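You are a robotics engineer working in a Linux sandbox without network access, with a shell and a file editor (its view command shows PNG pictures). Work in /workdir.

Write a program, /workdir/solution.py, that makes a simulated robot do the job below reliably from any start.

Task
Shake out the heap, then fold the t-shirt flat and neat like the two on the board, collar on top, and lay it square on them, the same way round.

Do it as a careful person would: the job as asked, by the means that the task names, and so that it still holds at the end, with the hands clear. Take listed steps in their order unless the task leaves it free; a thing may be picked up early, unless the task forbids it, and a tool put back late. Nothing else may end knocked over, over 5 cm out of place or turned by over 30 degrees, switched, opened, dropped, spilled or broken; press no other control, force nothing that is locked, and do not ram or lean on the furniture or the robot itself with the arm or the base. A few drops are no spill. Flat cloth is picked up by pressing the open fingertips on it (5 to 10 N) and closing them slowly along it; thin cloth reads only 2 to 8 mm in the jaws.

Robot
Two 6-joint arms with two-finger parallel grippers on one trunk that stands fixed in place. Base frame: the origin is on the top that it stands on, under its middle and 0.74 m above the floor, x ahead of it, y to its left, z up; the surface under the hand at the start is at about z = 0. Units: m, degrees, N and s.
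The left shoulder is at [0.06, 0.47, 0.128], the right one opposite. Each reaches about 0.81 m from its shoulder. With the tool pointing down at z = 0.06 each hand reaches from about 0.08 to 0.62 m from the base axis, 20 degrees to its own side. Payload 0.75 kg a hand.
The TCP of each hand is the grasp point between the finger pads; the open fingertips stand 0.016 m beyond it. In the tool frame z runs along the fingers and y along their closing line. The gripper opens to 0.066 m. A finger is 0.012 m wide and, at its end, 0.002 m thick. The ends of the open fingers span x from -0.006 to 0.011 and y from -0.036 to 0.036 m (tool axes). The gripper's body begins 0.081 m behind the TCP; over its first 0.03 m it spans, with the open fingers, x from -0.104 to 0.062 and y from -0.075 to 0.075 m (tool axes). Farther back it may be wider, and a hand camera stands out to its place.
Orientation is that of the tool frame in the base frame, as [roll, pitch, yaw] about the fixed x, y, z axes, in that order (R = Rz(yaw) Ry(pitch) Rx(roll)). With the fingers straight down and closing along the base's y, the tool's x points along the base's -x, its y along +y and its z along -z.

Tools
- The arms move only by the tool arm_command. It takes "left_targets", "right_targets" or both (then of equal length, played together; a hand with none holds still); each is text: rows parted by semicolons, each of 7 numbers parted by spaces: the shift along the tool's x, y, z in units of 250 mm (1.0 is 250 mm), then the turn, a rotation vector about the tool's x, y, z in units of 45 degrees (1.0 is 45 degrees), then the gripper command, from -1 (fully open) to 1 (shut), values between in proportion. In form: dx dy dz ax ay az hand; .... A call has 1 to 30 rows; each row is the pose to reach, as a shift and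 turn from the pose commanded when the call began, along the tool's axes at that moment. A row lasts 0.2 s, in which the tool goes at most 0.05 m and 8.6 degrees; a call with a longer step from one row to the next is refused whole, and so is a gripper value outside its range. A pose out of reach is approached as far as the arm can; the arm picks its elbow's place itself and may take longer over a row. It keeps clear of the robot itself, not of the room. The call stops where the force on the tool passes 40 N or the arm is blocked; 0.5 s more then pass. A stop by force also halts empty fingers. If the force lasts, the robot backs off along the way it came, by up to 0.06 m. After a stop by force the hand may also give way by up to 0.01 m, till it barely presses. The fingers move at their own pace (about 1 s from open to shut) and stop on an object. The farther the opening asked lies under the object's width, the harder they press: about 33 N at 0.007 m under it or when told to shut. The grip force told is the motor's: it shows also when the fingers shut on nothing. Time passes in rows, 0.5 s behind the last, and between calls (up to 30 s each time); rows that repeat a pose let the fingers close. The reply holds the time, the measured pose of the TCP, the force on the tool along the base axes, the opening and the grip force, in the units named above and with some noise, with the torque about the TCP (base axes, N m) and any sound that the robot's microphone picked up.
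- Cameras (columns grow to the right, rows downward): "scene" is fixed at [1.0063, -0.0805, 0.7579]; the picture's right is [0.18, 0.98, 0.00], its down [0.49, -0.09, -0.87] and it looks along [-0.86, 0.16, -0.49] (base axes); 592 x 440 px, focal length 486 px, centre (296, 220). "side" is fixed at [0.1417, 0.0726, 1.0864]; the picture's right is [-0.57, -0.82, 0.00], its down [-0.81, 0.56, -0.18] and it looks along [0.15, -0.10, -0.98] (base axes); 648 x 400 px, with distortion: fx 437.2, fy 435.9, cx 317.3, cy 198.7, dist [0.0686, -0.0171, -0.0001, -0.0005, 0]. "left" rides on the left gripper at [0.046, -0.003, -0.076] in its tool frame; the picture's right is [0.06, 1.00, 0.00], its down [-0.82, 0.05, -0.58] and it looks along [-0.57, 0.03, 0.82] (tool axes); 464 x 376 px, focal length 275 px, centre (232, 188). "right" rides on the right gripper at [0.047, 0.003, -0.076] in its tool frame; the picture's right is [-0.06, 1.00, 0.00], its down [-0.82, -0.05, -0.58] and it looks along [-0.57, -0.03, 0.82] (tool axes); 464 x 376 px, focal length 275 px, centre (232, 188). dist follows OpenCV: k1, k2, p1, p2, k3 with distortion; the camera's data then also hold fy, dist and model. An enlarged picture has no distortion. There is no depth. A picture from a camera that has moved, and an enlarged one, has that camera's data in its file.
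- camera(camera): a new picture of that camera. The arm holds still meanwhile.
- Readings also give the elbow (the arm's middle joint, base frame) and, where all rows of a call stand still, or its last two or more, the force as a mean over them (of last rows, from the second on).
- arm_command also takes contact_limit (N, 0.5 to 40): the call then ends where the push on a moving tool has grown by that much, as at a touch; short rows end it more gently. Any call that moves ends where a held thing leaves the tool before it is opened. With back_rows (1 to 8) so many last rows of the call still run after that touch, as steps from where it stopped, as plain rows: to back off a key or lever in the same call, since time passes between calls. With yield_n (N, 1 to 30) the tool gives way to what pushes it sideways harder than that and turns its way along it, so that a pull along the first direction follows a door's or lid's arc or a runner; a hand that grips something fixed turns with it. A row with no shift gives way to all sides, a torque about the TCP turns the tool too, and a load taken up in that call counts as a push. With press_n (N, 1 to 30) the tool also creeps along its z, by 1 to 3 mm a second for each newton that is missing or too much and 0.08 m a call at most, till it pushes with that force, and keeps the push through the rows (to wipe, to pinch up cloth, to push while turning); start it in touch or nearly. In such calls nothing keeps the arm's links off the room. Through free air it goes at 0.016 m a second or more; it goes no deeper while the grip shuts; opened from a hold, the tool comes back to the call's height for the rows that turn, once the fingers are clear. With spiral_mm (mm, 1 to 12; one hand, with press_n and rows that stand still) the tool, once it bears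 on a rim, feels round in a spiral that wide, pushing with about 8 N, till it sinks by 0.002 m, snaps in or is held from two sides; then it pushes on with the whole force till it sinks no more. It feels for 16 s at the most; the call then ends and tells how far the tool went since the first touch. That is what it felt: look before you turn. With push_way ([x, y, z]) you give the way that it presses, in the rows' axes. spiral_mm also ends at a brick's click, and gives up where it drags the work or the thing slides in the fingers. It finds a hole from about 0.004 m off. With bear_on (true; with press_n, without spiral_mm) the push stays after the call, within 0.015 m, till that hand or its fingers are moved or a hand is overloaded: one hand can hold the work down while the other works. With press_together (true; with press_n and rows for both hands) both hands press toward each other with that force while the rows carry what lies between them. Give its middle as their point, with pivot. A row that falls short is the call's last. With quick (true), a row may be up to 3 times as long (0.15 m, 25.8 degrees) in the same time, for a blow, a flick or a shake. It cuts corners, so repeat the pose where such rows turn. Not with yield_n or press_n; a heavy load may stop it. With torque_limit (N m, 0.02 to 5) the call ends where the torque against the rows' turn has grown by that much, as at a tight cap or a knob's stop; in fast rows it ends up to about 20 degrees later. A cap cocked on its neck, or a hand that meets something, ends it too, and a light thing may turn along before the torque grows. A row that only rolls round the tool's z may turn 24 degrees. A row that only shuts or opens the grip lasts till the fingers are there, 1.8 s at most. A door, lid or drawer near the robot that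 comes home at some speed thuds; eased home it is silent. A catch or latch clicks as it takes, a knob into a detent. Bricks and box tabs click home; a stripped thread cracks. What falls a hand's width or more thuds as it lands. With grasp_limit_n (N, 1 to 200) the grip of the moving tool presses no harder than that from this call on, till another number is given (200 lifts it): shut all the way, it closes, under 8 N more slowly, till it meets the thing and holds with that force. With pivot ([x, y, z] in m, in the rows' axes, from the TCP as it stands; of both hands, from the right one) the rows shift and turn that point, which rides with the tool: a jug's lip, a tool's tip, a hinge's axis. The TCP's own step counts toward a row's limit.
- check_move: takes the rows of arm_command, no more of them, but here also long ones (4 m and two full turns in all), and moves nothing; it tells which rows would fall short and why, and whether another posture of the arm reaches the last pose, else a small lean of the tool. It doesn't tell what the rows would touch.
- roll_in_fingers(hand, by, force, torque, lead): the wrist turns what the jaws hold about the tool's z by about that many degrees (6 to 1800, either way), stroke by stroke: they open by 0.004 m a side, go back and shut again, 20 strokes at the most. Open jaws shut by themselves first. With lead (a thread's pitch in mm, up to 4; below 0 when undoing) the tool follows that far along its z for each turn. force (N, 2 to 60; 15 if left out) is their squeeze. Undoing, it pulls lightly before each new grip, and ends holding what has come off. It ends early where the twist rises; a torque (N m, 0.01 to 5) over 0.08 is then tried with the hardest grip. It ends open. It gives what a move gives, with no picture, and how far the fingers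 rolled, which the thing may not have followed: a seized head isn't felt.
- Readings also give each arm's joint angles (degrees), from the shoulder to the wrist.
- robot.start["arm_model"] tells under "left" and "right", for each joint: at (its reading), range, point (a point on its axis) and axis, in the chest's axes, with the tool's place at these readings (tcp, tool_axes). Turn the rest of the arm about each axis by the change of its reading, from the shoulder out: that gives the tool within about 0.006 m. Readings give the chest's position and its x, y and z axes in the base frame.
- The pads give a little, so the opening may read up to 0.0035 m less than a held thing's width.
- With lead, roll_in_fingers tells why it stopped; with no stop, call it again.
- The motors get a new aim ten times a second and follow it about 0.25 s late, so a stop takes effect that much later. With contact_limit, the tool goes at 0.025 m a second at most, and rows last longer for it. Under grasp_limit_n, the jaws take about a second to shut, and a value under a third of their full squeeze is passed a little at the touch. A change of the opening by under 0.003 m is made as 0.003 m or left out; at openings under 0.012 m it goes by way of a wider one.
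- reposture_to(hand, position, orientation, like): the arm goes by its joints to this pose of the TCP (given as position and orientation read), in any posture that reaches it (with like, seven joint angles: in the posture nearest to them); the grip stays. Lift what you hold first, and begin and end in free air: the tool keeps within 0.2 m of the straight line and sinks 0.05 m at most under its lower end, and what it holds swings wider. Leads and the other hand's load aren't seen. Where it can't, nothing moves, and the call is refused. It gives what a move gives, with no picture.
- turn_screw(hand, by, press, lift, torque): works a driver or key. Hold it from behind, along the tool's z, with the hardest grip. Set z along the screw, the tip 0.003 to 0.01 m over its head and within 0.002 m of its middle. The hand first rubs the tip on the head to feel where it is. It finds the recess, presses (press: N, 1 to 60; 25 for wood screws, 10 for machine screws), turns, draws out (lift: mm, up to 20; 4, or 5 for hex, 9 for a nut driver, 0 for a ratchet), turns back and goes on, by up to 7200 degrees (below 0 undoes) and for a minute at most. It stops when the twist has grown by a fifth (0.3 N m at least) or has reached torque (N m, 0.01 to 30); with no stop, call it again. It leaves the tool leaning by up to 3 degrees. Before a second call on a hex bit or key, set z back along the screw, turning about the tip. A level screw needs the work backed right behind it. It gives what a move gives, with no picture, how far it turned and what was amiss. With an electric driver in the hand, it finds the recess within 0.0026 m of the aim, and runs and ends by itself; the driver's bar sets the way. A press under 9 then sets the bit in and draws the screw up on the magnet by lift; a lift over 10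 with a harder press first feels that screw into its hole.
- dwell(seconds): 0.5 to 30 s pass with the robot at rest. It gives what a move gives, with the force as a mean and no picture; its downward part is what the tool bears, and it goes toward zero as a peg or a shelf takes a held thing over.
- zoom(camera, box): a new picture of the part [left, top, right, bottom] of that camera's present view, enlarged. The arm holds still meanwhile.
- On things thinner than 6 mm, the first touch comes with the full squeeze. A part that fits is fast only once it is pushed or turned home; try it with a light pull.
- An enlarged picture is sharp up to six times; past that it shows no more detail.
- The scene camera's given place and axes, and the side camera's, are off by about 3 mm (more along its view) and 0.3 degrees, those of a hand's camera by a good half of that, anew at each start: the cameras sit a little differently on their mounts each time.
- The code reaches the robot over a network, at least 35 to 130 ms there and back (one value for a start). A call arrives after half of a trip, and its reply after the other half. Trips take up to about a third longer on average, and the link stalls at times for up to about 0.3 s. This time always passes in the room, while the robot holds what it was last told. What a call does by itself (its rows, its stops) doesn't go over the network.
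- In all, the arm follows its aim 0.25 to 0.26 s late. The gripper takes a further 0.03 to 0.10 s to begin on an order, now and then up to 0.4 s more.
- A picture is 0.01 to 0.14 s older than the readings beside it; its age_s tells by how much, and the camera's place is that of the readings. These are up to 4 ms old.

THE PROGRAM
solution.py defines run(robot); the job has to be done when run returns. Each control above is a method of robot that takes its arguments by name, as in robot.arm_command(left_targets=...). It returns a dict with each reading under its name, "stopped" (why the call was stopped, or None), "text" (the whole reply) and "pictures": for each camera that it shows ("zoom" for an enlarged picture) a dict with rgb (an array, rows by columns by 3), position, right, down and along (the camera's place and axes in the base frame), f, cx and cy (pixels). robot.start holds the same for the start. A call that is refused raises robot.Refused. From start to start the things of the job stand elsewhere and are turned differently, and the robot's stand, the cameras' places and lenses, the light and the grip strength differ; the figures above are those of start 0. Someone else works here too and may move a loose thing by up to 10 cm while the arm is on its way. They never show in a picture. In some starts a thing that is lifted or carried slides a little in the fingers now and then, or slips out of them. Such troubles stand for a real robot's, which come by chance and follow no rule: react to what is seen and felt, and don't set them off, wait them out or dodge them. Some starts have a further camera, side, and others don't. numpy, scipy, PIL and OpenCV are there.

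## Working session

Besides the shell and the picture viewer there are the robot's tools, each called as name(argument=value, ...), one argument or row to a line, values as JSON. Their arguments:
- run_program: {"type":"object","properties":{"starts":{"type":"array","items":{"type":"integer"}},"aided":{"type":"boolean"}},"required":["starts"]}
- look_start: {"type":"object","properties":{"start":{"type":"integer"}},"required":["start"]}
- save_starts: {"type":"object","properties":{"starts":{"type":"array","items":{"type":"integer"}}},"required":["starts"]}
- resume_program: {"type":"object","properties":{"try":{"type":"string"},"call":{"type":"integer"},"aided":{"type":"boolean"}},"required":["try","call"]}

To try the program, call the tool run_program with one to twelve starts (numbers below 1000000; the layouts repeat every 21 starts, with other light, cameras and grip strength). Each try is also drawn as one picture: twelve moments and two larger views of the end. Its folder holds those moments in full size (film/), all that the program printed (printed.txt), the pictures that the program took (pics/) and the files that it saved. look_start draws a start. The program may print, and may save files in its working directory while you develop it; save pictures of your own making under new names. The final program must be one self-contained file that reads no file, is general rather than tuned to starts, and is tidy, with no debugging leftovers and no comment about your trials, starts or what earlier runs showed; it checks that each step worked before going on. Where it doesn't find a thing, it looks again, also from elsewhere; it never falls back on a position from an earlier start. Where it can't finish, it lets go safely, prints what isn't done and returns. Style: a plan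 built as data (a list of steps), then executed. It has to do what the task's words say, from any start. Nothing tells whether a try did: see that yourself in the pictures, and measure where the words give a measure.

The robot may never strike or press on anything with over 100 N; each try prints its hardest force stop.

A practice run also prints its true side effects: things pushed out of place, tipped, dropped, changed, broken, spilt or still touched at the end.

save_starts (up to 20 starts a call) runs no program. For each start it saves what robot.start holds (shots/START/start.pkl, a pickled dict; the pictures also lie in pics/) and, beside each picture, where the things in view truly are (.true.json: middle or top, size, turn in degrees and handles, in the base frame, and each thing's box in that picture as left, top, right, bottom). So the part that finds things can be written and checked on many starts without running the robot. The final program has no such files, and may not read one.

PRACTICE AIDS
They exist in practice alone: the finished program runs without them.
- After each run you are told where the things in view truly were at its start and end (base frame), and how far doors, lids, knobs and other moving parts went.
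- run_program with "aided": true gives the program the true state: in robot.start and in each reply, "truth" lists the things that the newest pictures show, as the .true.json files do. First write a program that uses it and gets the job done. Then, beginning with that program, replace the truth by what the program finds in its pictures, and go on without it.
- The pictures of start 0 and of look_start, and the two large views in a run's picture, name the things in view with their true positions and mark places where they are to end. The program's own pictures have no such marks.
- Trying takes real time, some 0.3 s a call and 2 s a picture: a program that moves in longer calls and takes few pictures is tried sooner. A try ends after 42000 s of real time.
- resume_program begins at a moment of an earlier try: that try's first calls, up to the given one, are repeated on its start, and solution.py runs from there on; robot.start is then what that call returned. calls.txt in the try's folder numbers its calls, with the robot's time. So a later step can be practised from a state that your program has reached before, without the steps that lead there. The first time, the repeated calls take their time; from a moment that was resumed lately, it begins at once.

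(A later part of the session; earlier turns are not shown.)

```bash
cd /workdir; cat src/e_hands.py src/f_board.py
```

```text
TRAIL, RUN_UP = 0.48, 0.27  # it takes that far to trail the shirt, and to lay the doubled shirt down
PARK = {'left': pose((0.31, 0.52, 0.28), opening=JAWS), 'right': pose((0.27, -0.48, 0.28), opening=JAWS)}


def stop(places, speed=0.25, turn=0, point=(0, 0)):
    """A place for each hand on a route. The jaws turn by turn, and the fingers point that many degrees aside."""
    return dict(places=places, speed=speed, turn=turn, point=np.asarray(point))


def line_turn(before, after):
    """How far the line between the hands turns."""
    return wrap(bearing(np.subtract(after['left'][:2], after['right'][:2])) - bearing(np.subtract(before['left'][:2], before['right'][:2])))


def abreast(frame, width, t, z):
    """Places for the two hands side by side in a frame, each at its own t and z if two are given."""
    return dict(zip(HANDS, raised(frame.place(np.column_stack([(-width / 2, width / 2), np.broadcast_to(t, 2)])), z)))


def lengthwise(frame, s, ts, z):
    """Places for the two hands one behind the other in a frame, each at its own t."""
    return {hand: raised(frame.place((s, t)), z) for hand, t in zip(HANDS, ts)}


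def standing(hand, place, ways, leans, opening):
    """Poses at a place for jaws that close along each of the ways, with the fingers pointing that many degrees to its left."""
    closing = raised(heading(ways), 0)
    fingers = Rotation.from_rotvec(closing * np.asarray(leans)[:, None], degrees=True).apply((0, 0, -1))
    return poses_from(hand, place, np.stack([np.cross(closing, fingers), closing, fingers], -1), opening)


class Hands:
    """Pinches, carries and lets go of cloth, in poses that keep clear of the robot and the room."""

    def __init__(self, arms, eyes):
        self.arms, self.eyes = arms, eyes

    def holding(self):
        return [hand for hand in HANDS if self.arms.holds(hand)]

    def check(self, hands):
        if not all(self.arms.holds(hand) for hand in hands):
            raise Slip('the cloth slipped out')

    def cheapest(self, options):
        """Of each hand's poses with their costs, the cheapest with room to spare, and the cost."""
        short = {}
        for hand, (poses, costs) in options.items():
            gap = clearance(hand, poses, self.arms.room)
            costs = costs + 60 * np.maximum(0.025 - gap, 0) + 1000 * (gap < 0)
            best = np.argsort(costs)[:24]
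            short[hand] = poses[best], costs[best]
        picks = np.array(list(itertools.product(*(range(len(costs)) for _, costs in short.values()))))
        poses = {hand: short[hand][0][picks[:, i]] for i, hand in enumerate(short)}
        total = sum(short[hand][1][picks[:, i]] for i, hand in enumerate(short))
        if len(short) == 2:
            gap = gap_between(poses)
            total = total + 60 * np.maximum(0.04 - gap, 0) + 1000 * (gap < 0.012)
        if total.min() >= 1000:
            raise Trouble('there is no room for the hands')
        return {hand: poses[hand][total.argmin()] for hand in poses}, total.min()

    def pinches(self, targets, ends=None, turn=0, leeway=90, surface=0.0, kept=(), flips=(0, 180)):
        """Poses that pinch at each hand's (place, way of closing) and can go on, turning, to its end; and their cost."""
        options = {hand: (self.arms.aim[hand][None], np.zeros(1)) for hand in kept}
        for hand, (place, way) in targets.items():
            twist, lean, flip = np.array(list(itertools.product(range(-leeway, leeway + 1, 15), range(-45, 46, 9), flips))).T
            poses = standing(hand, raised(place[:2], surface + 0.004), bearing(way) + twist + flip, lean, PINCH)
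            later = poses[:, ROLL] - turn + (wrap(azimuth(hand, ends[hand]) - azimuth(hand, place)) if ends else 0)
            options[hand] = poses, abs(twist) / 35 + abs(lean) / 25 + (poses[:, ROLL] / 130) ** 2 + (later / 130) ** 4
        poses, cost = self.cheapest(options)
        return {hand: poses[hand] for hand in targets}, cost

    def pinch(self, poses, view):
        """Press the open fingertips on the cloth and shut them, once it is sure that the cloth still lies as in the view."""
        high, low = ({hand: changed(p, z=p[Z] + height) for hand, p in poses.items()} for height in (0.15, 0.035))
        self.arms.move(*self.release(poses), leg(high, 0.7, swing=True), leg(low, 0.4))
        if view and not self.holding() and self.eyes.has_moved(view):
            raise Miss('the shirt was moved')
        down = {hand: changed(p, xy=2 * p[:2] - self.arms.measured(hand)[:2], z=p[Z] + 0.006) for hand, p in poses.items()}
        shut = {hand: changed(p, opening=0) for hand, p in down.items()}
        with contextlib.suppress(Trouble):
            self.arms.move(leg(down, 0.1), leg(down, 0.1, rows=4), leg(shut, 0.1), press_n=7)
        if set(poses) - set(self.holding()):
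            raise Miss('a pinch caught no cloth')

    def route(self, stops, start=None):
        """Legs through the stops, and their cost. The jaws of two hands turn with the line between them."""
        last, legs, total = dict(start or self.arms.aim), [], 0
        twisted = dict.fromkeys(HANDS, 0)
        for places, speed, turn, point in (s.values() for s in stops):
            shares, twists = (0, 0.5, 1) if point.any() else (0,), (0, -20, 20, -45, 45, -80, 80, -120, 120)
            tilt, share, twist = np.array(list(itertools.product(range(-48, 121, 3), shares, twists))).T
            options, rolls = {}, {}
            for hand, place in places.items():
                lean, forward = Frame((0, 0), azimuth(hand, place)).local(point)
                rolls[hand] = last[hand][ROLL] - twisted[hand] + wrap(azimuth(hand, place) - azimuth(hand, last[hand])) - turn
                poses = changed(np.tile(pose(place), (len(tilt), 1)), tilt=tilt, lean=lean * share, roll=rolls[hand] + twist)
                costs = abs(twist) / 30 + abs(tilt - last[hand][TILT]) / 90 + abs(lean) * (1 - share) / 35
                options[hand] = poses, costs + abs(tilt - forward - max(200 * place[Z] - 40, 0)) / 35
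            poses, cost = self.cheapest(options)
            twisted.update({hand: poses[hand][ROLL] - rolls[hand] for hand in poses})
            legs.append(leg(poses, speed))
            last.update(poses)
            total += cost
        return legs, total

    def carry(self, stops, exact=False):
        """Carry the cloth through the stops. To end exactly, halt short of the last and make up for how far the arms are off."""
        legs, _ = self.route(stops)
        if exact:
            before, last = [self.arms.aim, *(stretch['poses'] for stretch in legs)][-2:]
            legs[-1] = dict(legs[-1], poses={hand: p + (before[hand] - p) * 0.03 / distance(before[hand][:3], p[:3]) for hand, p in last.items()})
            self.arms.move(*legs)
            taut = unit(self.arms.aim['left'][:3] - self.arms.aim['right'][:3]) * (len(last) == 2)
            for hand, p in last.items():
                off = self.arms.aim[hand][:3] - self.arms.measured(hand)[:3]
                p[:3] += off - (off @ taut) * taut
            legs = [leg(last, 0.1)]
        self.arms.move(*legs)
        self.check(stops[0]['places'])

    def hoist(self, places):
        """Lift the cloth, let it hang from the places, and shake it."""
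        now = {hand: self.arms.aim[hand][:3] for hand in places}
        turn = line_turn(now, places) if len(places) == 2 else 0
        clear = {hand: raised(p[:2], max(p[Z], 0.16)) for hand, p in now.items()}
        half = {hand: (clear[hand] + places[hand]) / 2 for hand in places}
        for hand, place in half.items():
            place[:2] += heading(azimuth(hand, place)) * max(0.23 - distance(place[:2], SHOULDER[hand][:2]), 0)
        legs, _ = self.route([stop(clear, 0.35), stop(half, 0.5, turn / 2), stop(places, 0.5, turn / 2)])
        up = legs[-1]['poses']
        down = {hand: changed(p, z=p[Z] - 0.12) for hand, p in up.items()}
        self.arms.move(*legs, *[leg(down, 0.7), leg(up, 0.7)] * 2)
        self.check(places)

    def release(self, hands):
        """Legs that open the jaws and rise out of the cloth."""
        here = {hand: changed(self.arms.aim[hand], opening=max(self.arms.aim[hand][OPENING], PINCH)) for hand in hands}
        legs = [leg(here)] if any(self.arms.aim[hand][OPENING] == 0 for hand in hands) else []
        if any(p[Z] < 0.15 for p in here.values()):
            back = {hand: p - pose(0.035 * tool_axes(hand, p[None])[0, :, 2] - (0, 0, 0.005)) for hand, p in here.items()}
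            legs += [leg(back, 0.2), leg({hand: changed(p, z=max(p[Z], 0.17)) for hand, p in back.items()}, 0.6)]
        return legs

    def park(self, hands=HANDS):
        """Let go and get out of the cameras' way."""
        if any(distance(self.arms.aim[hand][:3], PARK[hand][:3]) > 0.01 for hand in hands):
            self.arms.move(*self.release(hands), leg({hand: PARK[hand] for hand in hands}, 0.7, swing=True))


class Sites:
    """Finds the places on the table that leave the most room for each piece of work."""

    def __init__(self, eyes):
        self.room, self.sweep = eyes.room, eyes.sweep
        self.off_robot = 4 * np.min([distance(GRID, 0) - MAST[0][2], *(distance(GRID, foot[:2]) - 0.08 for foot in SHOULDER.values())], 0)
        self.access = {hand: self.access_map(hand) for hand in HANDS}
        self.reach = {hand: 0.75 - distance(GRID, SHOULDER[hand][:2]) for hand in HANDS}
        self.middle = GRID.reshape(-1, 2)[np.min([self.room, *self.access.values()], 0).argmax()]

    def access_map(self, hand):
        """How deep each place lies in the part of the table where the hand can pinch."""
        places = raised(GRID[3::6, 3::6].reshape(-1, 2), 0.005)
        good = np.zeros(len(places), bool)
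        for tilt, roll in ((0, 0), (0, 90), (20, 0), (40, 0)):
            good |= clearance(hand, np.hstack([places, np.tile((tilt, 0, roll, 0), (len(places), 1))]), []) > 0
        return np.minimum(2 * depth_in(np.kron(good.reshape(CELLS // 6, -1), np.ones((6, 6))) > 0), self.room - 0.015)

    def roomiest(self, needs, angles, reach):
        """The frame that best meets needs of (map, local places, least depth), and the margin that is left."""
        def rate(place):
            margins = [lookup(field, place(points)).min(1) - least for field, points, least in needs]
            return -0.01 * np.log(np.exp(np.divide(margins, -0.01).clip(-50, 50)).sum(0))

        frame, _ = best_frame(rate, self.middle, angles, reach, 0.025)
        return best_frame(rate, frame.origin, frame.angle + np.arange(-6, 7, 3), 0.02, 0.005)

    @functools.cache
    def lane(self, hand):
        """Where one hand can trail the shirt along the table. It ends at the origin, and t runs to the tail."""
        tail = lattice(0.06, 0.09, 0.045) + (0, TRAIL - 0.02)
        return self.roomiest([(self.room, np.vstack([tail, lattice(0.05, 0.1, 0.05) + (0, 0.18)]), 0), (self.room, (0, 0), 0.03),
                              (self.access[hand], (0, 0), 0), (self.reach[hand], (0, TRAIL), 0.02),
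                              (self.access[other(hand)], tail, 0)], range(-70, 1, 10) if hand == 'left' else range(40, 111, 10), 0.4)[0]

    def drawing_needs(self, width, run):
        """What it takes for both hands, that far apart, to draw the shirt that far to the origin."""
        needs = [(self.off_robot, lattice(width / 2, 0.1, 0.02) + (0, 0.1), 0), (self.sweep, lattice(0.16, 0.15, 0.05) + (0, 0.2), -0.025)]
        for hand, s in zip(HANDS, (-width / 2, width / 2)):
            needs += [(self.access[hand], (s, 0), 0), (self.room, (s, 0), 0), (self.reach[hand], (s, run), 0.02),
                      (-3 * self.reach[hand], lattice(0.01, 0.15, 0.05) + (s, 0.2), -3 * 0.58)]
        return needs

    @functools.cache
    def landing(self, width):
        """Where both hands can draw the shirt out. They end on either side of the origin, and t runs to the tail."""
        corner = (0.24 if width < 0.33 else 0.15, 0.28)
        needs = [(self.sweep, np.add(corner, [(0, 0), (0, 0.12)]), 0.01), (self.room, (-0.154, 0.31), 0.005), (self.sweep, (0.15, 0.3), 0.05),
                 (self.access['right'], corner, 0), (self.access['left'], [corner, (-0.15, 0.28)], 0)]
        return self.roomiest(needs + self.drawing_needs(width, 0.36), range(5, 46, 10), 0.25)[0]

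    def runway(self):
        """Where the shirt can be drawn out by its hem, to be taken by its middle or by its right side next."""
        hem, shoulder = SIDE_GRIPS - (0, SIDE_GRIPS[0, 1])
        needs = [(self.sweep, lattice(SIDE, 0.04, 0.04) + (0, 0.4), -0.02), (self.access['left'], [hem, (-0.145, 0.21)], 0.01),
                 (self.access['right'], shoulder, 0.01), (self.sweep, shoulder, 0.055)]
        return self.roomiest(needs + self.drawing_needs(HEM_HOLD, 0.36), range(-15, 46, 10), 0.25)[0]

    def berth(self):
        """Where the shirt can lie flat, its hem toward the left arm, so that both its sides can be pinched."""
        body = lattice(0.16, 0.22, 0.04) + (0, MIDWAY)
        needs = [(self.off_robot, body, 0), (self.sweep, np.vstack([body, (0.25, 0.12)]), -0.015), (2 * self.room, 0.9 * body, 0.03)]
        needs += [(self.access[hand], [(s, MIDWAY), end], 0.02) for hand, s, end in zip(HANDS, (-0.14, 0.14), SIDE_GRIPS)]
        return self.roomiest(needs, range(-75, -34, 10), 0.15)[0]

    def pocket(self):
        """Where the doubled shirt can be laid, clear of the bay. The origin is the middle of its fold."""
        off_bay = depth_in(~painted(corners(BAY, BOARD)))
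        piece = np.vstack([lattice(SIDE, 0.1, 0.04) + (0, 0.1), (0.26, 0.15)])
        needs = [(off_bay, piece, 0.015), (self.off_robot, piece, 0), (self.sweep, np.vstack([piece, lattice(0.12, 0.01, 0.04) + (0, RUN_UP)]), -0.01),
                 (self.room, [(-0.09, 0), (-0.09, 0.16), (-0.04, FOLDED[1])], 0), (self.reach['left'], (-0.145, RUN_UP), 0.08),
                 (-self.reach['left'], (-0.145, 0), -0.52), (self.access['right'], (0.145, 0), 0)]
        needs += [(self.access[hand], (SIDE_FOLD, t), 0.02) for hand, t in zip(HANDS, FOLD_GRIPS)]
        return self.roomiest(needs, range(-50, -9, 10), 0.25)[0]
SHOWN, TAPER = np.array([0.205, 0.231]), 0.06  # the pile's outline, which narrows toward its lower end
NAME = 0.018  # the line of letters lies that far above the middle of a folded shirt
STEPS = np.arange(14) * 0.015  # how far a stroke has gone
DRIFT = 0.12  # a stroke may go astray by that share of its length
DRAG = dict(press_n=9, push_way=np.array([0, 0, -1]))
GYRATION = 0.18  # friction holds the board back as if at that radius
RIM = 0.129  # the t of the board's bare rim, beyond the collars
LOOKOUT = pose((-0.09, 0.172, 0.4), tilt=35, lean=5, roll=-150, opening=JAWS)  # the left hand's camera looks down on the bay


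class Glimpse:
    """The pile as a camera shows it near where it is expected: the rays to its outline and the places of its print."""

    def __init__(self, sight, tint, expected, margin, fingertips=None):
        self.eye, self.pivot = sight.eye, fingertips
< truncated lines 241-261 >
...arks) > 20, 'the way round of the pile is not seen')
        middle, _, angle = cv2.minAreaRect(GRID[self.cloth].astype(np.float32))
        away = bearing(middle - self.marks.mean(0))
        return Frame(middle, away + wrap(angle - away, 90))


def outside(glimpses, pile, top, size=SHOWN, tilt=(0, 0, 0)):
    """How far each ray passes outside the pile, along s and along t, at the level where it comes closest."""
    levels = [np.vstack([glimpse.places(glimpse.rays, height, tilt) for glimpse in glimpses]) for height in np.linspace(0.018, top - 0.01, 3)]
    local = pile.local(levels)
    off = abs(local) - size / 2 + np.maximum(-local[..., 1:], 0) * (TAPER, 0)
    return off[off.max(2).argmin(0), np.arange(off.shape[1])]


def fit_pile(glimpses, guess, top):
    """The pile's frame that agrees best with the glimpses, and the tilt of the hand."""
    def off(values):
        return outside(glimpses, Frame(values[:2], values[2]), top, values[3:5], values[5:])

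    def misses(values):
        return np.r_[off(values).max(1), (values[3:5] - SHOWN).repeat(20) * 0.3, values[5:] * 0.1]

    require(sum(len(glimpse.rays) for glimpse in glimpses) > 40, 'the pile is not seen')
    values = [*guess.origin, guess.angle, *SHOWN, 0, 0, 0]
    for loss in ('soft_l1', 'cauchy'):
        values = optimize.least_squares(misses, values, loss=loss, f_scale=0.003, x_scale=[1, 1, 300, 1, 1, 3, 3, 3]).x
    fitting = (abs(off(values)) < 0.006) & (off(values) < 0.006).all(1, keepdims=True)
    require(fitting.any(1).mean() > 0.5 and fitting.sum(0).min() > 20, 'the pile is not made out')
    return Frame(values[:2], values[2]), values[5:]


class Strokes:
    """The ways to drag the board with fingertips that press on a surface and lean. A stroke takes a hitch some way, both
    in the board's own axes, and so moves the board along an arc. Places are complex here: t - is."""

    def __init__(self, hitches, surface, closings, leans):
        self.surface, self.stances = surface, np.transpose(list(itertools.product(closings, leans)))
        s, t, self.ways = np.transpose([(s, t, way) for s, t in hitches for way in range(0, 360, 15)])
        self.hitches, way = t - 1j * s, np.exp(1j * np.radians(self.ways))
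        self.wrists, self.failures = self.hitches - (HAND + FINGERTIP) * np.sin(np.radians(np.median(leans))), np.zeros(len(s))
        rates = (self.hitches.conj() * way).imag / (GYRATION ** 2 + abs(self.hitches) ** 2)
        self.turns = rates[:, None] * STEPS
        self.shifts = (way - 1j * rates * self.hitches)[:, None] * STEPS * np.exp(0.5j * self.turns) * np.sinc(self.turns / 2 / np.pi)

    def frames(self, start, kind, steps):
        shifts = self.shifts[kind, :steps + 1]
        return [Frame(start.place((-shift.imag, shift.real)), start.angle + np.degrees(turn)) for shift, turn in zip(shifts, self.turns[kind])]

    def hitch(self, kind):
        return -self.hitches[kind].imag, self.hitches[kind].real

    def poses(self, kind, frames):
        """The left hand's poses for a stroke through the frames."""
        ways, leans = self.stances
        poses = np.stack([standing('left', raised(frame.place(self.hitch(kind)), self.surface), frame.angle + ways, leans, PINCH)
                          for frame in frames], 1)
        gaps = clearance('left', poses.reshape(-1, 7), []).reshape(len(poses), -1).min(1)
        best = np.argmin(60 * np.maximum(0.025 - gaps, 0) + abs(leans - leans[0]) / 20 + (poses[:, :, ROLL] ** 2).max(1) / 130 ** 2)
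        require(gaps[best] > 0.004, 'the hand has no room')
        return poses[best]

    def search(self, start, goal, shift, turn, discs):
        """The first strokes (kind, steps) of the best ways to get that near the goal and keep the board off the discs (x, y, radius)."""
        places, angles, costs = np.array([complex(*start.origin)]), np.radians([start.angle]), np.zeros(1)
        firsts, found = None, []
        for _ in range(4):
            places = places[:, None, None] + np.exp(1j * angles)[:, None, None] * self.shifts
            angles = angles[:, None, None] + self.turns
            facing = np.exp(1j * angles)
            hand, wrist = (places + facing * part[:, None] for part in (self.hitches, self.wrists))
            lack = np.maximum(abs(abs(wrist - complex(*SHOULDER['left'][:2])) - 0.39) - 0.17, 0) + np.maximum(0.11 - abs(hand + 0.01), 0)
            for x, y, radius in discs:
                local = (complex(x, y) - places) / facing
                gap = np.hypot(np.maximum(abs(local.real) - BOARD[1] / 2, 0), np.maximum(abs(local.imag) - BOARD[0] / 2, 0))
                lack += np.maximum(radius + DRIFT * STEPS - gap, 0)
            costs = (costs[:, None, None] + 0.02 + 0.03 * self.failures[:, None] + 0.1 * STEPS + 4 * lack.cumsum(2) + (STEPS == 0)).ravel()
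            places, angles = places.ravel(), angles.ravel()
            left = np.hypot(abs(places - complex(*goal.origin)), shift / turn * wrap(np.degrees(angles) - goal.angle))
            left = np.maximum(left - shift / 3, 0)
            best = np.argsort(costs + left)[:30000]
            cells = np.rint(np.column_stack([places[best].real, places[best].imag, 0.25 * angles[best]]) / 0.015)
            best = best[np.sort(np.unique(cells, axis=0, return_index=True)[1])[:600000 // self.turns.size]]
            firsts = best if firsts is None else firsts[best // self.turns.size]
            places, angles, costs = places[best], angles[best], costs[best]
            found += zip(costs + 3 * left[best], firsts)
        return [divmod(first, len(STEPS)) for first in dict.fromkeys(first for _, first in sorted(found))]


class Board:
    """Finds the board with the pile, and slides it about with the left hand. Only that hand reaches it where it belongs."""

    def __init__(self, arms, eyes, hands):
        self.arms, self.eyes, self.hands = arms, eyes, hands
        self.home, self.top, self.lag = None, PILE_TOP, 0.01
        self.by_pile = Strokes(lattice(0.065, 0.08, 0.07), PILE_TOP, range(0, 360, 45), (0, -15, 15))
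        self.by_rim = Strokes([(s, RIM) for s in (-0.09, -0.045, 0, 0.045, 0.09)], BOARD_TOP, [-90], (-23, -17, -12))

    def glimpse_from(self, there, expected, margin):
        self.arms.move(*self.hands.release(['left']), leg({'left': there}, 0.5, swing=True), leg({'left': there}, rows=2))
        return Glimpse(self.eyes.sight('left', self.top - 0.005), self.eyes.tint, expected, margin, self.arms.measured('left')[:3])

    def glimpse(self, expected, margin, back, height):
        """Look at a place with the left hand's camera, from nearer its shoulder."""
        back = min(back, distance(expected.origin, SHOULDER['left'][:2]) - 0.21)
        spot = Frame(expected.origin, azimuth('left', expected.origin)).place((0, -back))
        tilt = max(bearing((height + 0.045, back + 0.046)) - 47, -22)
        return self.glimpse_from(pose(raised(spot, height), tilt=tilt, opening=JAWS), expected, margin)

    def from_afar(self, expected, margin):
        """The glimpses of the fixed cameras."""
        self.hands.park()
        glimpses = []
        for camera in self.eyes.cameras:
            with contextlib.suppress(Trouble):
                glimpses.append(Glimpse(self.eyes.sight(camera, self.top - 0.005), self.eyes.tint, expected, margin))
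        return glimpses

    def locate(self, expected, margin=0.05):
        """Find the pile near where it is expected: with the fixed cameras and, if they do not make it out, the hand's as well."""
        glimpses = self.from_afar(expected, margin)
        with contextlib.suppress(Trouble):
            return self.eyes.note_pile(fit_pile(glimpses, expected, self.top)[0])
        glimpses += [self.glimpse(expected, margin + 0.03, *view) for view in ((0.2, 0.27), (0.1, 0.27), (0.2, 0.13))]
        self.eyes.note_pile(fit_pile(glimpses, expected, self.top)[0])

    def find(self):
        """Find the pile afresh: first where it was, or where the fixed cameras saw other cloth, then all round behind the mast."""
        seen = sorted((GRID[blob].mean(0) for blob in blobs(self.eyes.elsewhere & grown(self.eyes.top, 0.1), 0.004)), key=np.linalg.norm)
        guesses = [place for place in seen if distance(place, SHOULDER['left'][:2]) < 0.65][:1]
        guesses += [SHOULDER['left'][:2] + 0.45 * heading(angle) for angle in (-135, -165, -110)]
        for guess in ([self.eyes.pile.origin] if self.eyes.pile else []) + guesses:
            with contextlib.suppress(Trouble):
                middle = GRID[self.glimpse(Frame(guess, 0), 0.15, 0.2, 0.27).cloth].mean(0)
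                return self.locate(self.glimpse(Frame(middle, 0), 0.12, 0.2, 0.27).rough_frame())
        raise Trouble('the pile is not found')

    def track(self, expected):
        """Find the pile where it is expected, or else afresh."""
        try:
            self.locate(expected)
        except Trouble:
            self.find()

    def rim_place(self, hitch, height):
        """Where a hitch lies, as the board's wooden border shows at that height to the hand just above it."""
        def rate(place):
            return lookup(closeness, place(border)).sum(1) - 100 * distance(place(hitch)[:, 0], pile.place(hitch))

        sight, pile, half = self.eyes.sight('left', height), self.eyes.pile, BOARD / 2 - 0.002
        near = sight.seen & (distance(GRID, pile.place(hitch)) < 0.1)
        table = near & (sight.light >= np.percentile(sight.light[near], 85))
        red, yellow = -np.diff(sight.tint - np.median(sight.tint[table], 0)).transpose(2, 0, 1)
        wood = sight.seen & (yellow > 0.12) & (red > 0) & (red < 1.6 * yellow) & (sight.light > sight.light[table].mean() - 1)
        closeness, border = ndimage.gaussian_filter(wood * 2.0, 1.5), lattice(*half, 0.005)
        border = border[(abs(border) > half - 0.001).any(1)]
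        board, rating = best_frame(rate, pile.origin, pile.angle + np.arange(-15, 15.1, 1.5), 0.05, 0.002)
        require(rating > 8, 'the rim of the board is not seen')
        return board.place(hitch)

    def press(self, spot):
        """Lower the fingertips onto a spot and press till they sink no more."""
        self.arms.move(leg({'left': changed(spot, z=spot[Z] + 0.013)}, 0.08), strictly=True)
        for _ in range(4):
            before = self.arms.aim['left']
            self.arms.move(leg({'left': before}, rows=6), **DRAG)
            if before[Z] - self.arms.aim['left'][Z] < 0.004:
                break

    def hitch_on(self, spot, hitch):
        """Set the fingertips on a hitch. The rim is narrow: aim at it by eye, and see that they have come down on it."""
        fingers, outward = tool_axes('left', spot[None])[0, :, 2], self.eyes.pile.axes[1]
        above, near = ({'left': spot + pose(fingers / fingers[2] * height + (0, 0, 0.013))} for height in (0.13, 0.035))
        self.arms.move(*self.hands.release(['left']), leg(above, 0.6, swing=True))
        self.arms.move(leg(near, 0.3), leg(near), strictly=True)
        place = self.rim_place(hitch, BOARD_TOP) if hitch[1] == RIM else spot[:2]
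        spot = changed(spot, xy=place + self.arms.aim['left'][:2] - self.arms.measured('left')[:2])
        for _ in range(3):
            self.press(spot)
            tip = self.arms.measured('left')
            beyond = (tip[:2] - self.rim_place(hitch, tip[Z] - 0.005)) @ outward if hitch[1] == RIM else 0
            if beyond < 0.009:
                return
            self.arms.move(leg({'left': changed(tip, z=spot[Z] + 0.03, opening=PINCH)}, 0.15), strictly=True)
            spot[:2] -= min(beyond, 0.012) * outward
        raise Trouble('the fingers do not come down on the rim')

    def stroke(self, poses):
        """Take the board along under the pressing fingertips. Overshoot by what the arm lags."""
        poses[:, :3] += self.arms.aim['left'][:3] - poses[0, :3]
        way, end = unit(poses[-1, :2] - poses[-2, :2]), poses[-1, :2]
        beyond = changed(poses[-1], xy=end + self.lag * way)
        self.arms.move(*(leg({'left': p}, 0.1) for p in [*poses[1:], beyond, beyond]), **DRAG)
        self.lag = np.clip(self.lag + (end - self.arms.aim['left'][:2]) @ way, 0.005, 0.03)

    def pat(self, places):
        """Pat the top shirt down at these places of the pile."""
        legs, pile = self.hands.release(['left']), self.eyes.pile
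        for place in pile.place(places):
            down = self.hands.pinches({'left': (place, pile.axes[1])}, leeway=0, surface=PILE_TOP)[0]['left']
            down = changed(down, opening=0.05)
            up = {'left': changed(down, z=self.top + 0.05)}
            legs += [leg(up, 0.45), leg({'left': down}, 0.2), leg({'left': down}), leg(up, 0.2)]
        self.arms.move(*legs)

    def judge(self):
        """How much of the print shows on the pile, how far it is off its middle and turned, and along what length cloth juts out."""
        glimpse = self.glimpse_from(LOOKOUT, self.eyes.pile, 0.11)
        require(len(glimpse.marks) > 20, 'the front of the shirt does not show')
        pile, tilt = fit_pile([glimpse], self.eyes.pile, self.top)
        marks = glimpse.places(raised(glimpse.marks, self.top - 0.005) - glimpse.eye, self.top, tilt)
        name = lettering(marks, pile.angle)
        jutting = 2 * CELL * (outside([glimpse], pile, self.top, FOLDED, tilt).max(1) > 0.02).sum()
        return len(marks) * CELL ** 2, pile.local(name.origin) - (0, NAME), wrap(name.angle - pile.angle), jutting

    def is_at(self, goal, shift, turn):
        return distance(self.eyes.pile.origin, goal.origin) < shift and abs(wrap(self.eyes.pile.angle - goal.angle)) < turn

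    def bring(self, goal, shift, turn, cloth=()):
        """Slide the board till it is that near the goal, looking after each stroke. It keeps off the robot and the cloth.
        Once the shirt is on the pile, the fingers would spoil it there and take the rim instead."""
        discs = [(0, 0, MAST[0][2] + 0.004), (*SHOULDER['left'][:2], 0.118)] + [(*place, 0.008) for place in cloth]
        strokes = self.by_rim if self.top > PILE_TOP else self.by_pile
        for _ in range(9):
            if self.is_at(goal, shift, turn):
                return
            for kind, steps in strokes.search(self.eyes.pile, goal, shift, turn, discs)[:30]:
                frames = strokes.frames(self.eyes.pile, kind, steps)
                with contextlib.suppress(Trouble):
                    poses = strokes.poses(kind, frames)
                    break
            else:
                raise Trouble('there is no way to move the board')
            hitch, used = strokes.hitch(kind), strokes.hitches == strokes.hitches[kind]
            strokes.failures += used
            self.hitch_on(poses[0], hitch)
            self.stroke(poses)
            self.track(frames[-1])
            strokes.failures -= used * (distance(self.eyes.pile.place(hitch), frames[0].place(hitch)) > STEPS[steps] / 3)
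        require(self.is_at(goal, shift, turn), 'the board does not get to its place')
```

```bash
cd /workdir; cat src/a_base.py src/c_eyes.py
```

```text
"""Shake out a heaped T-shirt, fold it and lay it on the pile of folded ones.

Lengths are in metres and angles in degrees, in the robot's base frame. A place on the shirt
is given as (s, t) from its middle: t runs toward the collar, s to the right of that, seen from above.
"""
import contextlib
import functools
import itertools

import cv2
import numpy as np
from scipy import ndimage, optimize
from scipy.spatial.transform import Rotation

# The robot.
HANDS = ('left', 'right')
SHOULDER = {'left': np.array([0.06, 0.47, 0.128]), 'right': np.array([0.06, -0.47, 0.128])}
UPPER_ARM, FOREARM, HAND, FINGERTIP = 0.3058, 0.3, 0.2, 0.016
JAWS, EMPTY_JAWS, ROW_TIME = 0.066, 0.0004, 0.2
CLUTTER = 0.095  # nothing on the table stands higher
MAST = [((0, 0, 0), (0, 0, 0.05), 0.05), ((0, 0, 0.08), (-0.16, 0, 0.58), 0.032), ((-0.135, -0.04, 0.67), (-0.135, 0, 0.67), 0.075)]
HAND_BALLS = np.array([(0, -0.018, -0.01, 0.012), (0, 0.018, -0.01, 0.012), (0, -0.035, -0.056, 0.02), (0, 0.035, -0.056, 0.02),
                       (0, -0.05, -0.115, 0.028), (0, 0.05, -0.115, 0.028), (-0.077, 0, -0.115, 0.03), (0.04, 0, -0.11, 0.024),
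                       (0, 0, -0.165, 0.04), (0, 0, -0.216, 0.035)])

# The shirt: half of its body, one sleeve, and the folded ones on the pile.
SIDE, HEM, COLLAR = 0.168, -0.24, 0.22
PRINT_HEIGHT, PRINT_AREA = 0.088, 0.0037  # from the line of letters on its front to the foot of the number
BODY = np.array([(0, HEM), (SIDE, HEM), (SIDE, 0.185), (0.054, COLLAR), (0, 0.2)])
SLEEVE = np.array([(SIDE, 0.06), (0.212, 0.035), (0.265, 0.135), (SIDE, 0.185)])
FOLDED, PILE_TOP, THICKNESS = np.array([0.215, 0.244]), 0.05, 0.025
BOARD, BOARD_TOP = np.array([0.24, 0.29]), 0.009
INSET, PINCH = 0.02, 0.036  # an edge is pinched this far inside, from this opening
FOUR_LAYERS = 0.00355  # the jaws stay that far open on a pinch of the doubled shirt
MIDWAY, FOOT = (HEM + COLLAR) / 2, 0.033  # the t of its middle and of the foot of the number
SIDE_FOLD, FOOT_OF_PILE = 0.094, -0.117  # the line by which it is lifted onto the pile, and where its cross fold belongs there
FOLD_GRIPS = np.array([0.022, 0.152])  # a side fold is held that far from the cross fold
SIDE_GRIPS = np.array([(0.154, -0.226), (0.15, 0.168)])  # by the hem and by the shoulder
HEM_HOLD, SIDE_HOLD = 0.297, 0.378  # hands that far apart keep the hem or a side taut

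# The map of the table: rows run along x, columns along y.
CELL, ORIGIN, CELLS = 0.0025, np.array([-0.58, -0.52]), 480
GRID = ORIGIN + CELL * np.stack(np.mgrid[:CELLS, :CELLS], -1)


class Trouble(Exception):
    """A step did not work as planned."""


class Miss(Trouble):
    """A step did not get hold of the shirt, and can simply be begun again."""


class Slip(Trouble):
    """The cloth has left a hand."""


def require(condition, complaint):
    if not condition:
        raise Trouble(complaint)


def unit(v):
    return np.asarray(v, float) / (np.linalg.norm(v, axis=-1, keepdims=True) + 1e-12)


def heading(angle):
    return np.stack([np.cos(np.radians(angle)), np.sin(np.radians(angle))], -1)


def bearing(v):
    v = np.asarray(v)
    return np.degrees(np.arctan2(v[..., 1], v[..., 0]))


def wrap(angle, period=360):
    return (angle + period / 2) % period - period / 2


def distance(a, b):
    return np.linalg.norm(np.asarray(a) - b, axis=-1)


def raised(xy, z):
    xy = np.asarray(xy, float)
    return np.concatenate([xy, np.zeros_like(xy[..., :1]) + np.asarray(z)[..., None]], -1)


def from_segment(points, a, b):
    a, along = np.asarray(a, float), np.subtract(b, a)
    share = np.clip((points - a) @ along / (along @ along + 1e-12), 0, 1)
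    return distance(points, a + share[..., None] * along)


def lookup(field, xy):
    cell = np.clip(np.rint((np.asarray(xy)[..., :2] - ORIGIN) / CELL).astype(int), 0, CELLS - 1)
    return field[cell[..., 0], cell[..., 1]]


def painted(polygon):
    cells = np.rint((np.asarray(polygon)[:, ::-1] - ORIGIN[::-1]) / CELL * 16).astype(np.int32)
    return cv2.fillPoly(np.zeros((CELLS, CELLS), np.uint8), [cells], 1, shift=4) > 0


def depth_in(mask):
    """Distance from the mask's border: positive inside, negative outside."""
    inside, outside = (cv2.distanceTransform(m.astype(np.uint8), cv2.DIST_L2, 5) for m in (mask, ~mask))
    return np.clip(np.where(mask, inside - 0.5, 0.5 - outside) * CELL, -9, 9)


def grown(mask, by):
    return depth_in(mask) > -by


def largest(mask, weight=None):
    labels, count = ndimage.label(mask)
    if not count:
        return mask
    return labels == 1 + np.argmax(ndimage.sum(mask if weight is None else weight, labels, range(1, count + 1)))


def hull(mask):
    return painted(cv2.convexHull(GRID[mask].astype(np.float32))[:, 0]) if mask.any() else mask


def area(mask):
    return mask.sum() * CELL ** 2


class Frame:
    """Places (s, t) on the table: t runs from the origin in the direction of the angle, s to the right of it."""

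    def __init__(self, origin, angle):
        self.origin, self.angle = np.array(origin, float), angle
        self.axes = heading(np.array([angle - 90, angle]))

    def place(self, local):
        return self.origin + np.asarray(local) @ self.axes

    def local(self, place):
        return (np.asarray(place) - self.origin) @ self.axes.T


BAY = Frame((0.015, 0.18), -5)  # beside the mast, where both hands reach the pile


def lattice(half_s, half_t, step):
    s, t = (np.linspace(-half, half, 2 * int(round(half / step)) + 1) for half in (half_s, half_t))
    return np.stack(np.meshgrid(s, t), -1).reshape(-1, 2)


def corners(frame, size):
    return frame.place(np.array([(-1, -1), (1, -1), (1, 1), (-1, 1)]) * size / 2)


def best_frame(rate, middle, angles, reach, step):
    """The best of the frames near a place, and its rating. rate is given a map from local places to rows of places."""
    origins, best = middle + lattice(reach, reach, step), (-np.inf, None)
    for angle in angles:
        ratings = rate(lambda local: origins[:, None] + Frame((0, 0), angle).place(np.reshape(local, (-1, 2))))
        if ratings.max() > best[0]:
            best = ratings.max(), Frame(origins[ratings.argmax()], angle)
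    return best[1], best[0]


def project(picture, points):
    offset = points - np.asarray(picture['position'])
    depth = np.maximum(offset @ picture['along'], 1e-3)
    x, y = offset @ picture['right'] / depth, offset @ picture['down'] / depth
    if picture.get('dist') is not None:
        k1, k2, p1, p2, k3 = picture['dist']
        r = np.minimum(x * x + y * y, 1.5)
        scale = 1 + k1 * r + k2 * r ** 2 + k3 * r ** 3
        x, y = x * scale + 2 * p1 * x * y + p2 * (r + 2 * x * x), y * scale + p1 * (r + 2 * y * y) + 2 * p2 * x * y
    return picture['f'] * x + picture['cx'], picture.get('fy', picture['f']) * y + picture['cy']


class Sight:
    """A picture laid out on the map at some height, with its light and tint measured against the table's."""

    def __init__(self, picture, height, robot_balls):
        self.eye, self.height = np.asarray(picture['position']), height
        rows, columns = picture['rgb'].shape[:2]
        screen = np.zeros((rows, columns), np.uint8)
        for centre, radius in robot_balls:
            depth = (centre - self.eye) @ picture['along']
            if depth > 0.02:
                cv2.circle(screen, [int(w) for w in project(picture, centre)], int(picture['f'] * (radius + 0.03) / depth), 1, -1)
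        u, v = (np.clip(w - 0.5, -1, 4000).astype(np.float32) for w in project(picture, raised(GRID, height)))
        self.seen = (u > 1) & (u < columns - 2) & (v > 1) & (v < rows - 2)
        image = cv2.remap(picture['rgb'].astype(np.float32), u, v, cv2.INTER_LINEAR, borderMode=cv2.BORDER_REPLICATE)
        image = cv2.GaussianBlur(image, (0, 0), 0.8) + 4
        near = image[self.seen & (distance(GRID, 0) < 0.4)]
        white = np.median(near[near.min(1) >= np.percentile(near.min(1), 60)], 0) if len(near) else np.full(3, 150)
        shade = np.log(image / white)
        self.light = shade.mean(2)
        self.tint = shade - self.light[..., None]
        self.strength = np.linalg.norm(self.tint, axis=2)
        dull = (self.light < -0.45) & (self.strength < 0.35)
        self.clear = self.seen & ~grown(dull & (cv2.remap(screen, u, v, cv2.INTER_NEAREST) > 0), 0.006)

    def coloured(self, tint):
        share = self.tint @ tint / (tint @ tint)
        off = np.linalg.norm(self.tint - share[..., None] * tint, axis=2)
        return self.seen & (share > 0.38) & (off < 0.45 * share * np.linalg.norm(tint)) & (self.light > -2.2)

    def behind(self, pile, margin):
        """The part of the map that the pile hides, with a margin round it."""
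        rays = np.vstack([raised(corners(pile, FOLDED + 2 * margin), z) for z in (0.01, PILE_TOP + 2 * THICKNESS)]) - self.eye
        places = self.eye[:2] + rays[:, :2] * ((self.height - self.eye[2]) / rays[:, 2:])
        return painted(cv2.convexHull(places.astype(np.float32))[:, 0])

    def bare_table(self):
        """The smooth grey surface round the robot's foot."""
        plain = self.seen & (self.strength < 0.075) & (abs(self.light + 0.08) < 0.4)
        for field, blur, limit in ((self.light, 0.9, 0.011), (self.tint[..., 0] - self.tint[..., 2], 2.0, 0.006)):
            plain &= np.hypot(*np.gradient(cv2.GaussianBlur(field, (0, 0), blur))) < limit
        labels, _ = ndimage.label(depth_in(~grown(~grown(plain, 0.003), 0.003)) > 0.014)
        return grown(np.isin(labels, labels[distance(GRID, 0) < 0.22]) & (labels > 0), 0.021)


def closed(mask, by):
    """The mask with its narrow gaps and small holes filled."""
    labels, _ = ndimage.label(depth_in(grown(mask, by)) <= by)
    return mask | (labels == 0) | (np.bincount(labels.ravel()) * CELL ** 2 < 0.006)[labels]


def blobs(mask, least):
    labels, count = ndimage.label(mask)
    return [labels == i for i in 1 + np.flatnonzero(np.bincount(labels.ravel())[1:] * CELL ** 2 > least)]


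def outline(mask):
    contours, _ = cv2.findContours(mask.astype(np.uint8), cv2.RETR_EXTERNAL, cv2.CHAIN_APPROX_NONE)
    return ORIGIN + CELL * max(contours, key=len)[:, 0, ::-1]


class View:
    """The shirt as it lies: where there is cloth, where its print shows, and where there is surely none."""

    def __init__(self, cloth, marks, known, room, height):
        self.cloth, self.marks, self.bare, self.room, self.height = cloth, marks, known & (room > 0) & ~cloth, room, height
        self.middle, self.depth = GRID[cloth].mean(0), depth_in(cloth)


def fused(sights, masks, gap=0):
    """The first camera has its say wherever it has a clear view; the next fills in. Hidden strips are bridged."""
    mask, known = np.zeros((2, CELLS, CELLS), bool)
    for sight, own in zip(sights, masks):
        mask |= own & ~known
        known |= sight.clear
    return closed(mask | (closed(mask, 0.06) & ~known), gap) if gap else mask


class Eyes:
    """Keeps the map of the table and finds the shirt on it."""

    def __init__(self, robot, arms):
        self.robot, self.arms, self.pile = robot, arms, None
        self.cameras = [name for name in ('side', 'scene') if name in robot.start['pictures']]

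    def sight(self, camera, height=0.005):
        body = [(centre, radius) for a, b, radius in MAST for centre in np.linspace(a, b, 14)]
        for hand in HANDS:
            centres, radii = balls(hand, self.arms.measured(hand)[None])
            body += zip(centres[0], radii)
        return Sight(self.robot.camera(camera=camera)['pictures'][camera], height, body)

    def survey(self):
        """Learn the free table, the cloth's tint and which cloth is the heap."""
        sights = [self.sight(camera) for camera in self.cameras]
        table = largest(fused(sights, [sight.bare_table() for sight in sights], 0.012) | (distance(GRID, 0) < 0.1))
        if area(table) < 0.1:
            raise Trouble('the table is not seen')
        self.top = hull(table)
        inner = depth_in(self.top) > 0.03
        vivid = np.vstack([sight.tint[inner & sight.seen & (sight.light > -1.6) & (sight.strength > 0.4)] for sight in sights])
        if len(vivid) * CELL ** 2 < 0.003:
            raise Trouble('no cloth is seen')
        self.tint = np.median(vivid, 0)
        cloth = fused(sights, [sight.coloured(self.tint) for sight in sights])
        things = [blob for blob in blobs(closed(cloth, 0.008), 0.004) if area(blob & inner) > 0.004]
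        if not things:
            raise Trouble('no heap is seen')
        heap = min(things, key=lambda blob: distance(GRID[blob].mean(0), SHOULDER['right'][:2]))
        self.elsewhere = grown(np.any([np.zeros_like(heap), *blobs(cloth & ~heap, 0.001)], 0), 0.015)
        table = closed(table | (grown(heap, 0.05) & self.top), 0.012) & (distance(GRID, 0) > MAST[0][2])
        self.room, self.sweep = depth_in(table), depth_in(table | ~inner)
        self.arms.room = [(self.sweep, CLUTTER)]

    def note_pile(self, pile):
        self.pile = pile
        free = (self.arms.room[0][0] > 0) | (distance(GRID, pile.origin) < 0.27)
        self.arms.room = [(depth_in(free), CLUTTER), (depth_in(~painted(corners(pile, FOLDED))), PILE_TOP - 0.01)]

    def has_moved(self, view):
        """Whether the table now shows where the view has cloth."""
        return area(self.look(view.height).bare & (view.depth > 0.012)) > 0.0015

    def look(self, height=0.005):
        sights = [self.sight(camera, height) for camera in self.cameras]
        for sight in sights if self.pile else ():
            sight.seen &= ~sight.behind(self.pile, 0.012)
            sight.clear &= sight.seen
        known = np.any([sight.clear for sight in sights], 0)
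        cloth = fused(sights, [sight.coloured(self.tint) & ~self.elsewhere for sight in sights], 0.008)
        cloth = largest(cloth, cloth & self.top)
        if area(cloth) < 0.004:
            raise Trouble('the shirt is not seen')
        white = fused(sights, [sight.clear & (sight.light > -0.45) & (sight.strength < 0.2) for sight in sights])
        return View(cloth, white & (depth_in(cloth & (self.room > 0.012)) > 0.008), known, self.room, height)
```

```bash
cd /workdir; sed -n 10,38p src/f_board.py; cat tmp/jd.py; cd tmp; python jd.py 023 94:172 96:142 89:191 86:208 102:246 103:246
```

```text
class Glimpse:
    """The pile as a camera shows it near where it is expected: the rays to its outline and the places of its print."""

    def __init__(self, sight, tint, expected, margin, fingertips=None):
        self.eye, self.pivot = sight.eye, fingertips
        searched = sight.seen & sight.behind(expected, margin)
        red = sight.coloured(tint) & searched
        self.cloth = largest(closed(red, 0.012), red)
        require(area(self.cloth) > 0.008, 'the pile is not seen')
        self.marks = GRID[(depth_in(self.cloth) > 0.008) & (sight.light > -0.45) & (sight.strength < 0.2)]
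        edge = outline(self.cloth)[::2]
        fingers = grown(depth_in((sight.light < -0.75) & (sight.strength < 0.25)) > 0.018, 0.022)
        hidden = ~searched | (~sight.clear if fingertips is None else fingers)
        self.rays = raised(edge[~lookup(grown(hidden, 0.006), edge)], sight.height) - sight.eye

    def places(self, rays, height, tilt=(0, 0, 0)):
        """Where rays meet a level. A hand is turned by an unknown tilt about its fingertips."""
        eye = self.eye
        if self.pivot is not None:
            turn = Rotation.from_rotvec(tilt)
            eye, rays = self.pivot + turn.apply(eye - self.pivot), turn.apply(rays)
        return eye[:2] + rays[:, :2] * ((height - eye[2]) / rays[:, 2:])

    def rough_frame(self):
        """The print lies toward the hem."""
        require(len(self.marks) > 20, 'the way round of the pile is not seen')
        middle, _, angle = cv2.minAreaRect(GRID[self.cloth].astype(np.float32))
        away = bearing(middle - self.marks.mean(0))
from rep import *
G=build(); globals().update({k:G[k] for k in G if k[0]!='_' and k not in ('np','cv2','project')})
ims=[]
for a in sys.argv[2:]:
    s,n=a.split(':'); n=int(n); run=f'{sys.argv[1]}_start{s}'; R=Rep(G,run); R.at(n)
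    pile=None
    for l in open(f'/workdir/runs/{run}/log.txt'):
        m=re.search(r'PILE n=(\d+) (\[.*?\]) (\S+)',l)
        if m and int(m[1])<=n: pile=Frame(eval(m[2]),float(m[3]))
    R.eyes.pile=pile; B=Board.__new__(Board); B.eyes=R.eyes; B.top=PILE_TOP+THICKNESS
    gl=[]
    def gf(there,e,m): gl.append(Glimpse(R.eyes.sight('left',B.top-.005),R.eyes.tint,e,m,R.measured('left')[:3])); return gl[-1]
    B.glimpse_from=gf
    try: o=B.judge(); t=f'{o[0]/PRINT_AREA:.2f} {(o[1]*1000).round()} {o[2]:.0f} j{o[3]:.3f}'
    except Trouble as e: t=str(e)
    print(a,t); im=R.camera('left')['pictures']['left']['rgb'][...,::-1].copy(); im=cv2.resize(im,None,fx=.7,fy=.7); cv2.putText(im,a,(4,14),0,.5,(0,255,255),1); ims.append(im)
while len(ims)%4: ims.append(ims[0]*0)
cv2.imwrite('o.png',np.vstack([np.hstack(ims[i:i+4]) for i in range(0,len(ims),4)]))
94:172 1.11 [-9. 25.] -4 j0.005
96:142 1.05 [20. 16.] -12 j0.000
89:191 1.04 [4. 6.] -4 j0.000
86:208 1.00 [-20.  11.] 1 j0.000
102:246 1.01 [-1.  4.] 10 j0.000
103:246 0.97 [ 3. 14.] -2 j0.000
```

View /workdir/tmp/o.png

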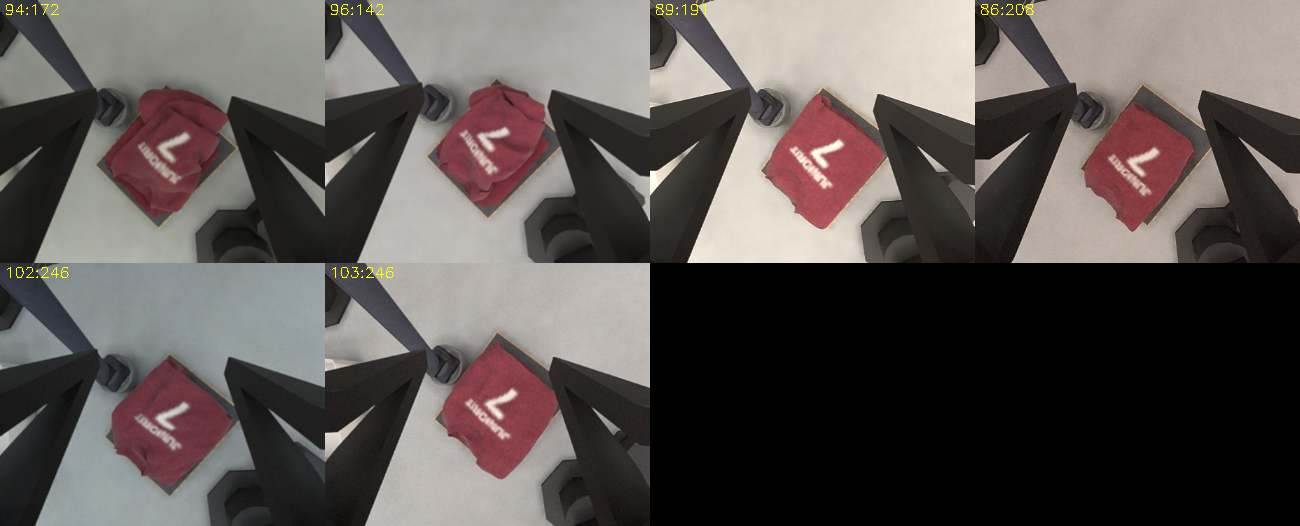

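```bash
cd /workdir; grep -H JUDGE runs/019_start*/log.txt runs/023_start*/log.txt | sed 's/runs.//; s/.log.txt//' | cut -c1-150; cat tmp/rep.py | head -50; cat dev/shim.py | wc -l
```

```text
019_start65:  JUDGE n=313 shown=1.07 off=[0.0, -0.0] turn=-6.0 jut=0.000
019_start67:  JUDGE n=161 shown=1.04 off=[0.006, 0.012] turn=-11.0 jut=0.015
019_start69:  JUDGE n=134 shown=1.06 off=[0.008, 0.003] turn=6.5 jut=0.000
019_start70:  JUDGE n=137 shown=0.77 off=[-0.006, -0.005] turn=9.0 jut=0.060
019_start70:  JUDGE n=325 shown=1.02 off=[-0.014, -0.012] turn=11.5 jut=0.000
019_start71:  JUDGE n=141 shown=1.04 off=[-0.018, -0.005] turn=-5.0 jut=0.075
019_start71:  JUDGE n=420 shown=1.05 off=[0.0, -0.024] turn=-2.5 jut=0.000
019_start72:  JUDGE n=208 shown=1.06 off=[0.005, -0.007] turn=-8.0 jut=0.090
019_start74:  JUDGE n=124 shown=0.93 off=[-0.009, -0.023] turn=6.0 jut=0.060
019_start74:  JUDGE n=357 shown=1.16 off=[-0.005, -0.004] turn=-2.5 jut=0.095
019_start77:  JUDGE n=125 shown=0.99 off=[-0.007, -0.002] turn=-0.5 jut=0.030
019_start78:  JUDGE n=360 shown=1.09 off=[-0.003, -0.005] turn=-0.5 jut=0.000
019_start80:  JUDGE n=160 shown=1.08 off=[0.003, -0.024] turn=-0.5 jut=0.000
019_start81:  JUDGE n=134 shown=0.91 off=[-0.0, -0.009] turn=2.0 jut=0.055
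019_start81:  JUDGE n=308 shown=1.02 off=[-0.011, -0.004] turn=7.0 jut=0.000
023_start102:  JUDGE n=246 shown=1.01 off=[-0.001, 0.004] turn=10.0 jut=0.000
023_start103:  JUDGE n=246 shown=0.97 off=[0.003, 0.014] turn=-2.5 jut=0.000
023_start86:  JUDGE n=208 shown=1.00 off=[-0.02, 0.011] turn=1.0 jut=0.000
023_start89:  JUDGE n=191 shown=1.04 off=[0.004, 0.006] turn=-4.0 jut=0.000
023_start94:  JUDGE n=172 shown=1.11 off=[-0.009, 0.025] turn=-4.5 jut=0.005
023_start96:  JUDGE n=142 shown=1.05 off=[0.02, 0.016] turn=-11.5 jut=0.000
023_start99:  JUDGE n=216 shown=1.00 off=[-0.007, -0.008] turn=16.5 jut=0.000
"""offline replay of saved pictures through src/: Rep(run).at(n) then use .eyes"""
from v import *
cv2.setNumThreads(1)
def build(over={}):
    G={}
    for f in sorted(os.listdir('/workdir/src')):
        if f.endswith('.py'): exec(compile(open('/workdir/src/'+f).read(),f,'exec'),G)
    G.update(over); return G
class Rep:
    def __init__(s,G,run,survey=True):
        s.G,s.run=G,run; s.poses={}; s.aims={}; s.truth={}; cur={h:G['PARK'][h].copy() for h in G['HANDS']}; aim=dict(cur); n=0; s.where={}
        for l in open(f'/workdir/runs/{run}/log.txt'):
            m=re.match(r'\[(\d+) t=([\d.]+) .*?\] (\S+) (\S*)',l)
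            if m: n=int(m[1]); s.poses[n]=cur=dict(cur); s.aims[n]=aim=dict(aim); s.where[n]=m[4]
            if 'TRUTH' in l: s.truth[n]=json.loads(l.split('TRUTH')[1])
            m=re.match(r'\s+([lr]) aim=(\[.*?\]) (\[.*?\]) got=(\[.*?\]) (\[.*?\])',l)
            if m: h='left' if m[1]=='l' else 'right'; cur[h]=np.array(eval(m[4])+eval(m[5])+[0]); aim[h]=np.array(eval(m[2])+eval(m[3])+[0])
        if os.path.exists(f'/workdir/runs/{run}/my002_side.png'): s.files={c[0]:(c[1],c[4]) for c in calls(run)}
        else:
            import rv; s.files={c[0]:(c[1],c[4]) for c in rv.calls(run)}
        s.start={'pictures':{'side':0,'scene':0}}; s.room=[]; s.eyes=G['Eyes'](s,s)
        if survey: s.at(min(s.files)); s.eyes.survey()
    def at(s,n): s.n=n; s.aim=s.aims[n]; return s
    def measured(s,h): return s.poses[s.n][h]
    def camera(s,camera):
        n=next(k for k in sorted(s.files) if k>=s.n and s.files[k][0]==camera); p=pic(s.files[n][1])
        return {'pictures':{camera:{k:(np.array(v) if isinstance(v,list) else v) for k,v in p.items()}}}
139
```

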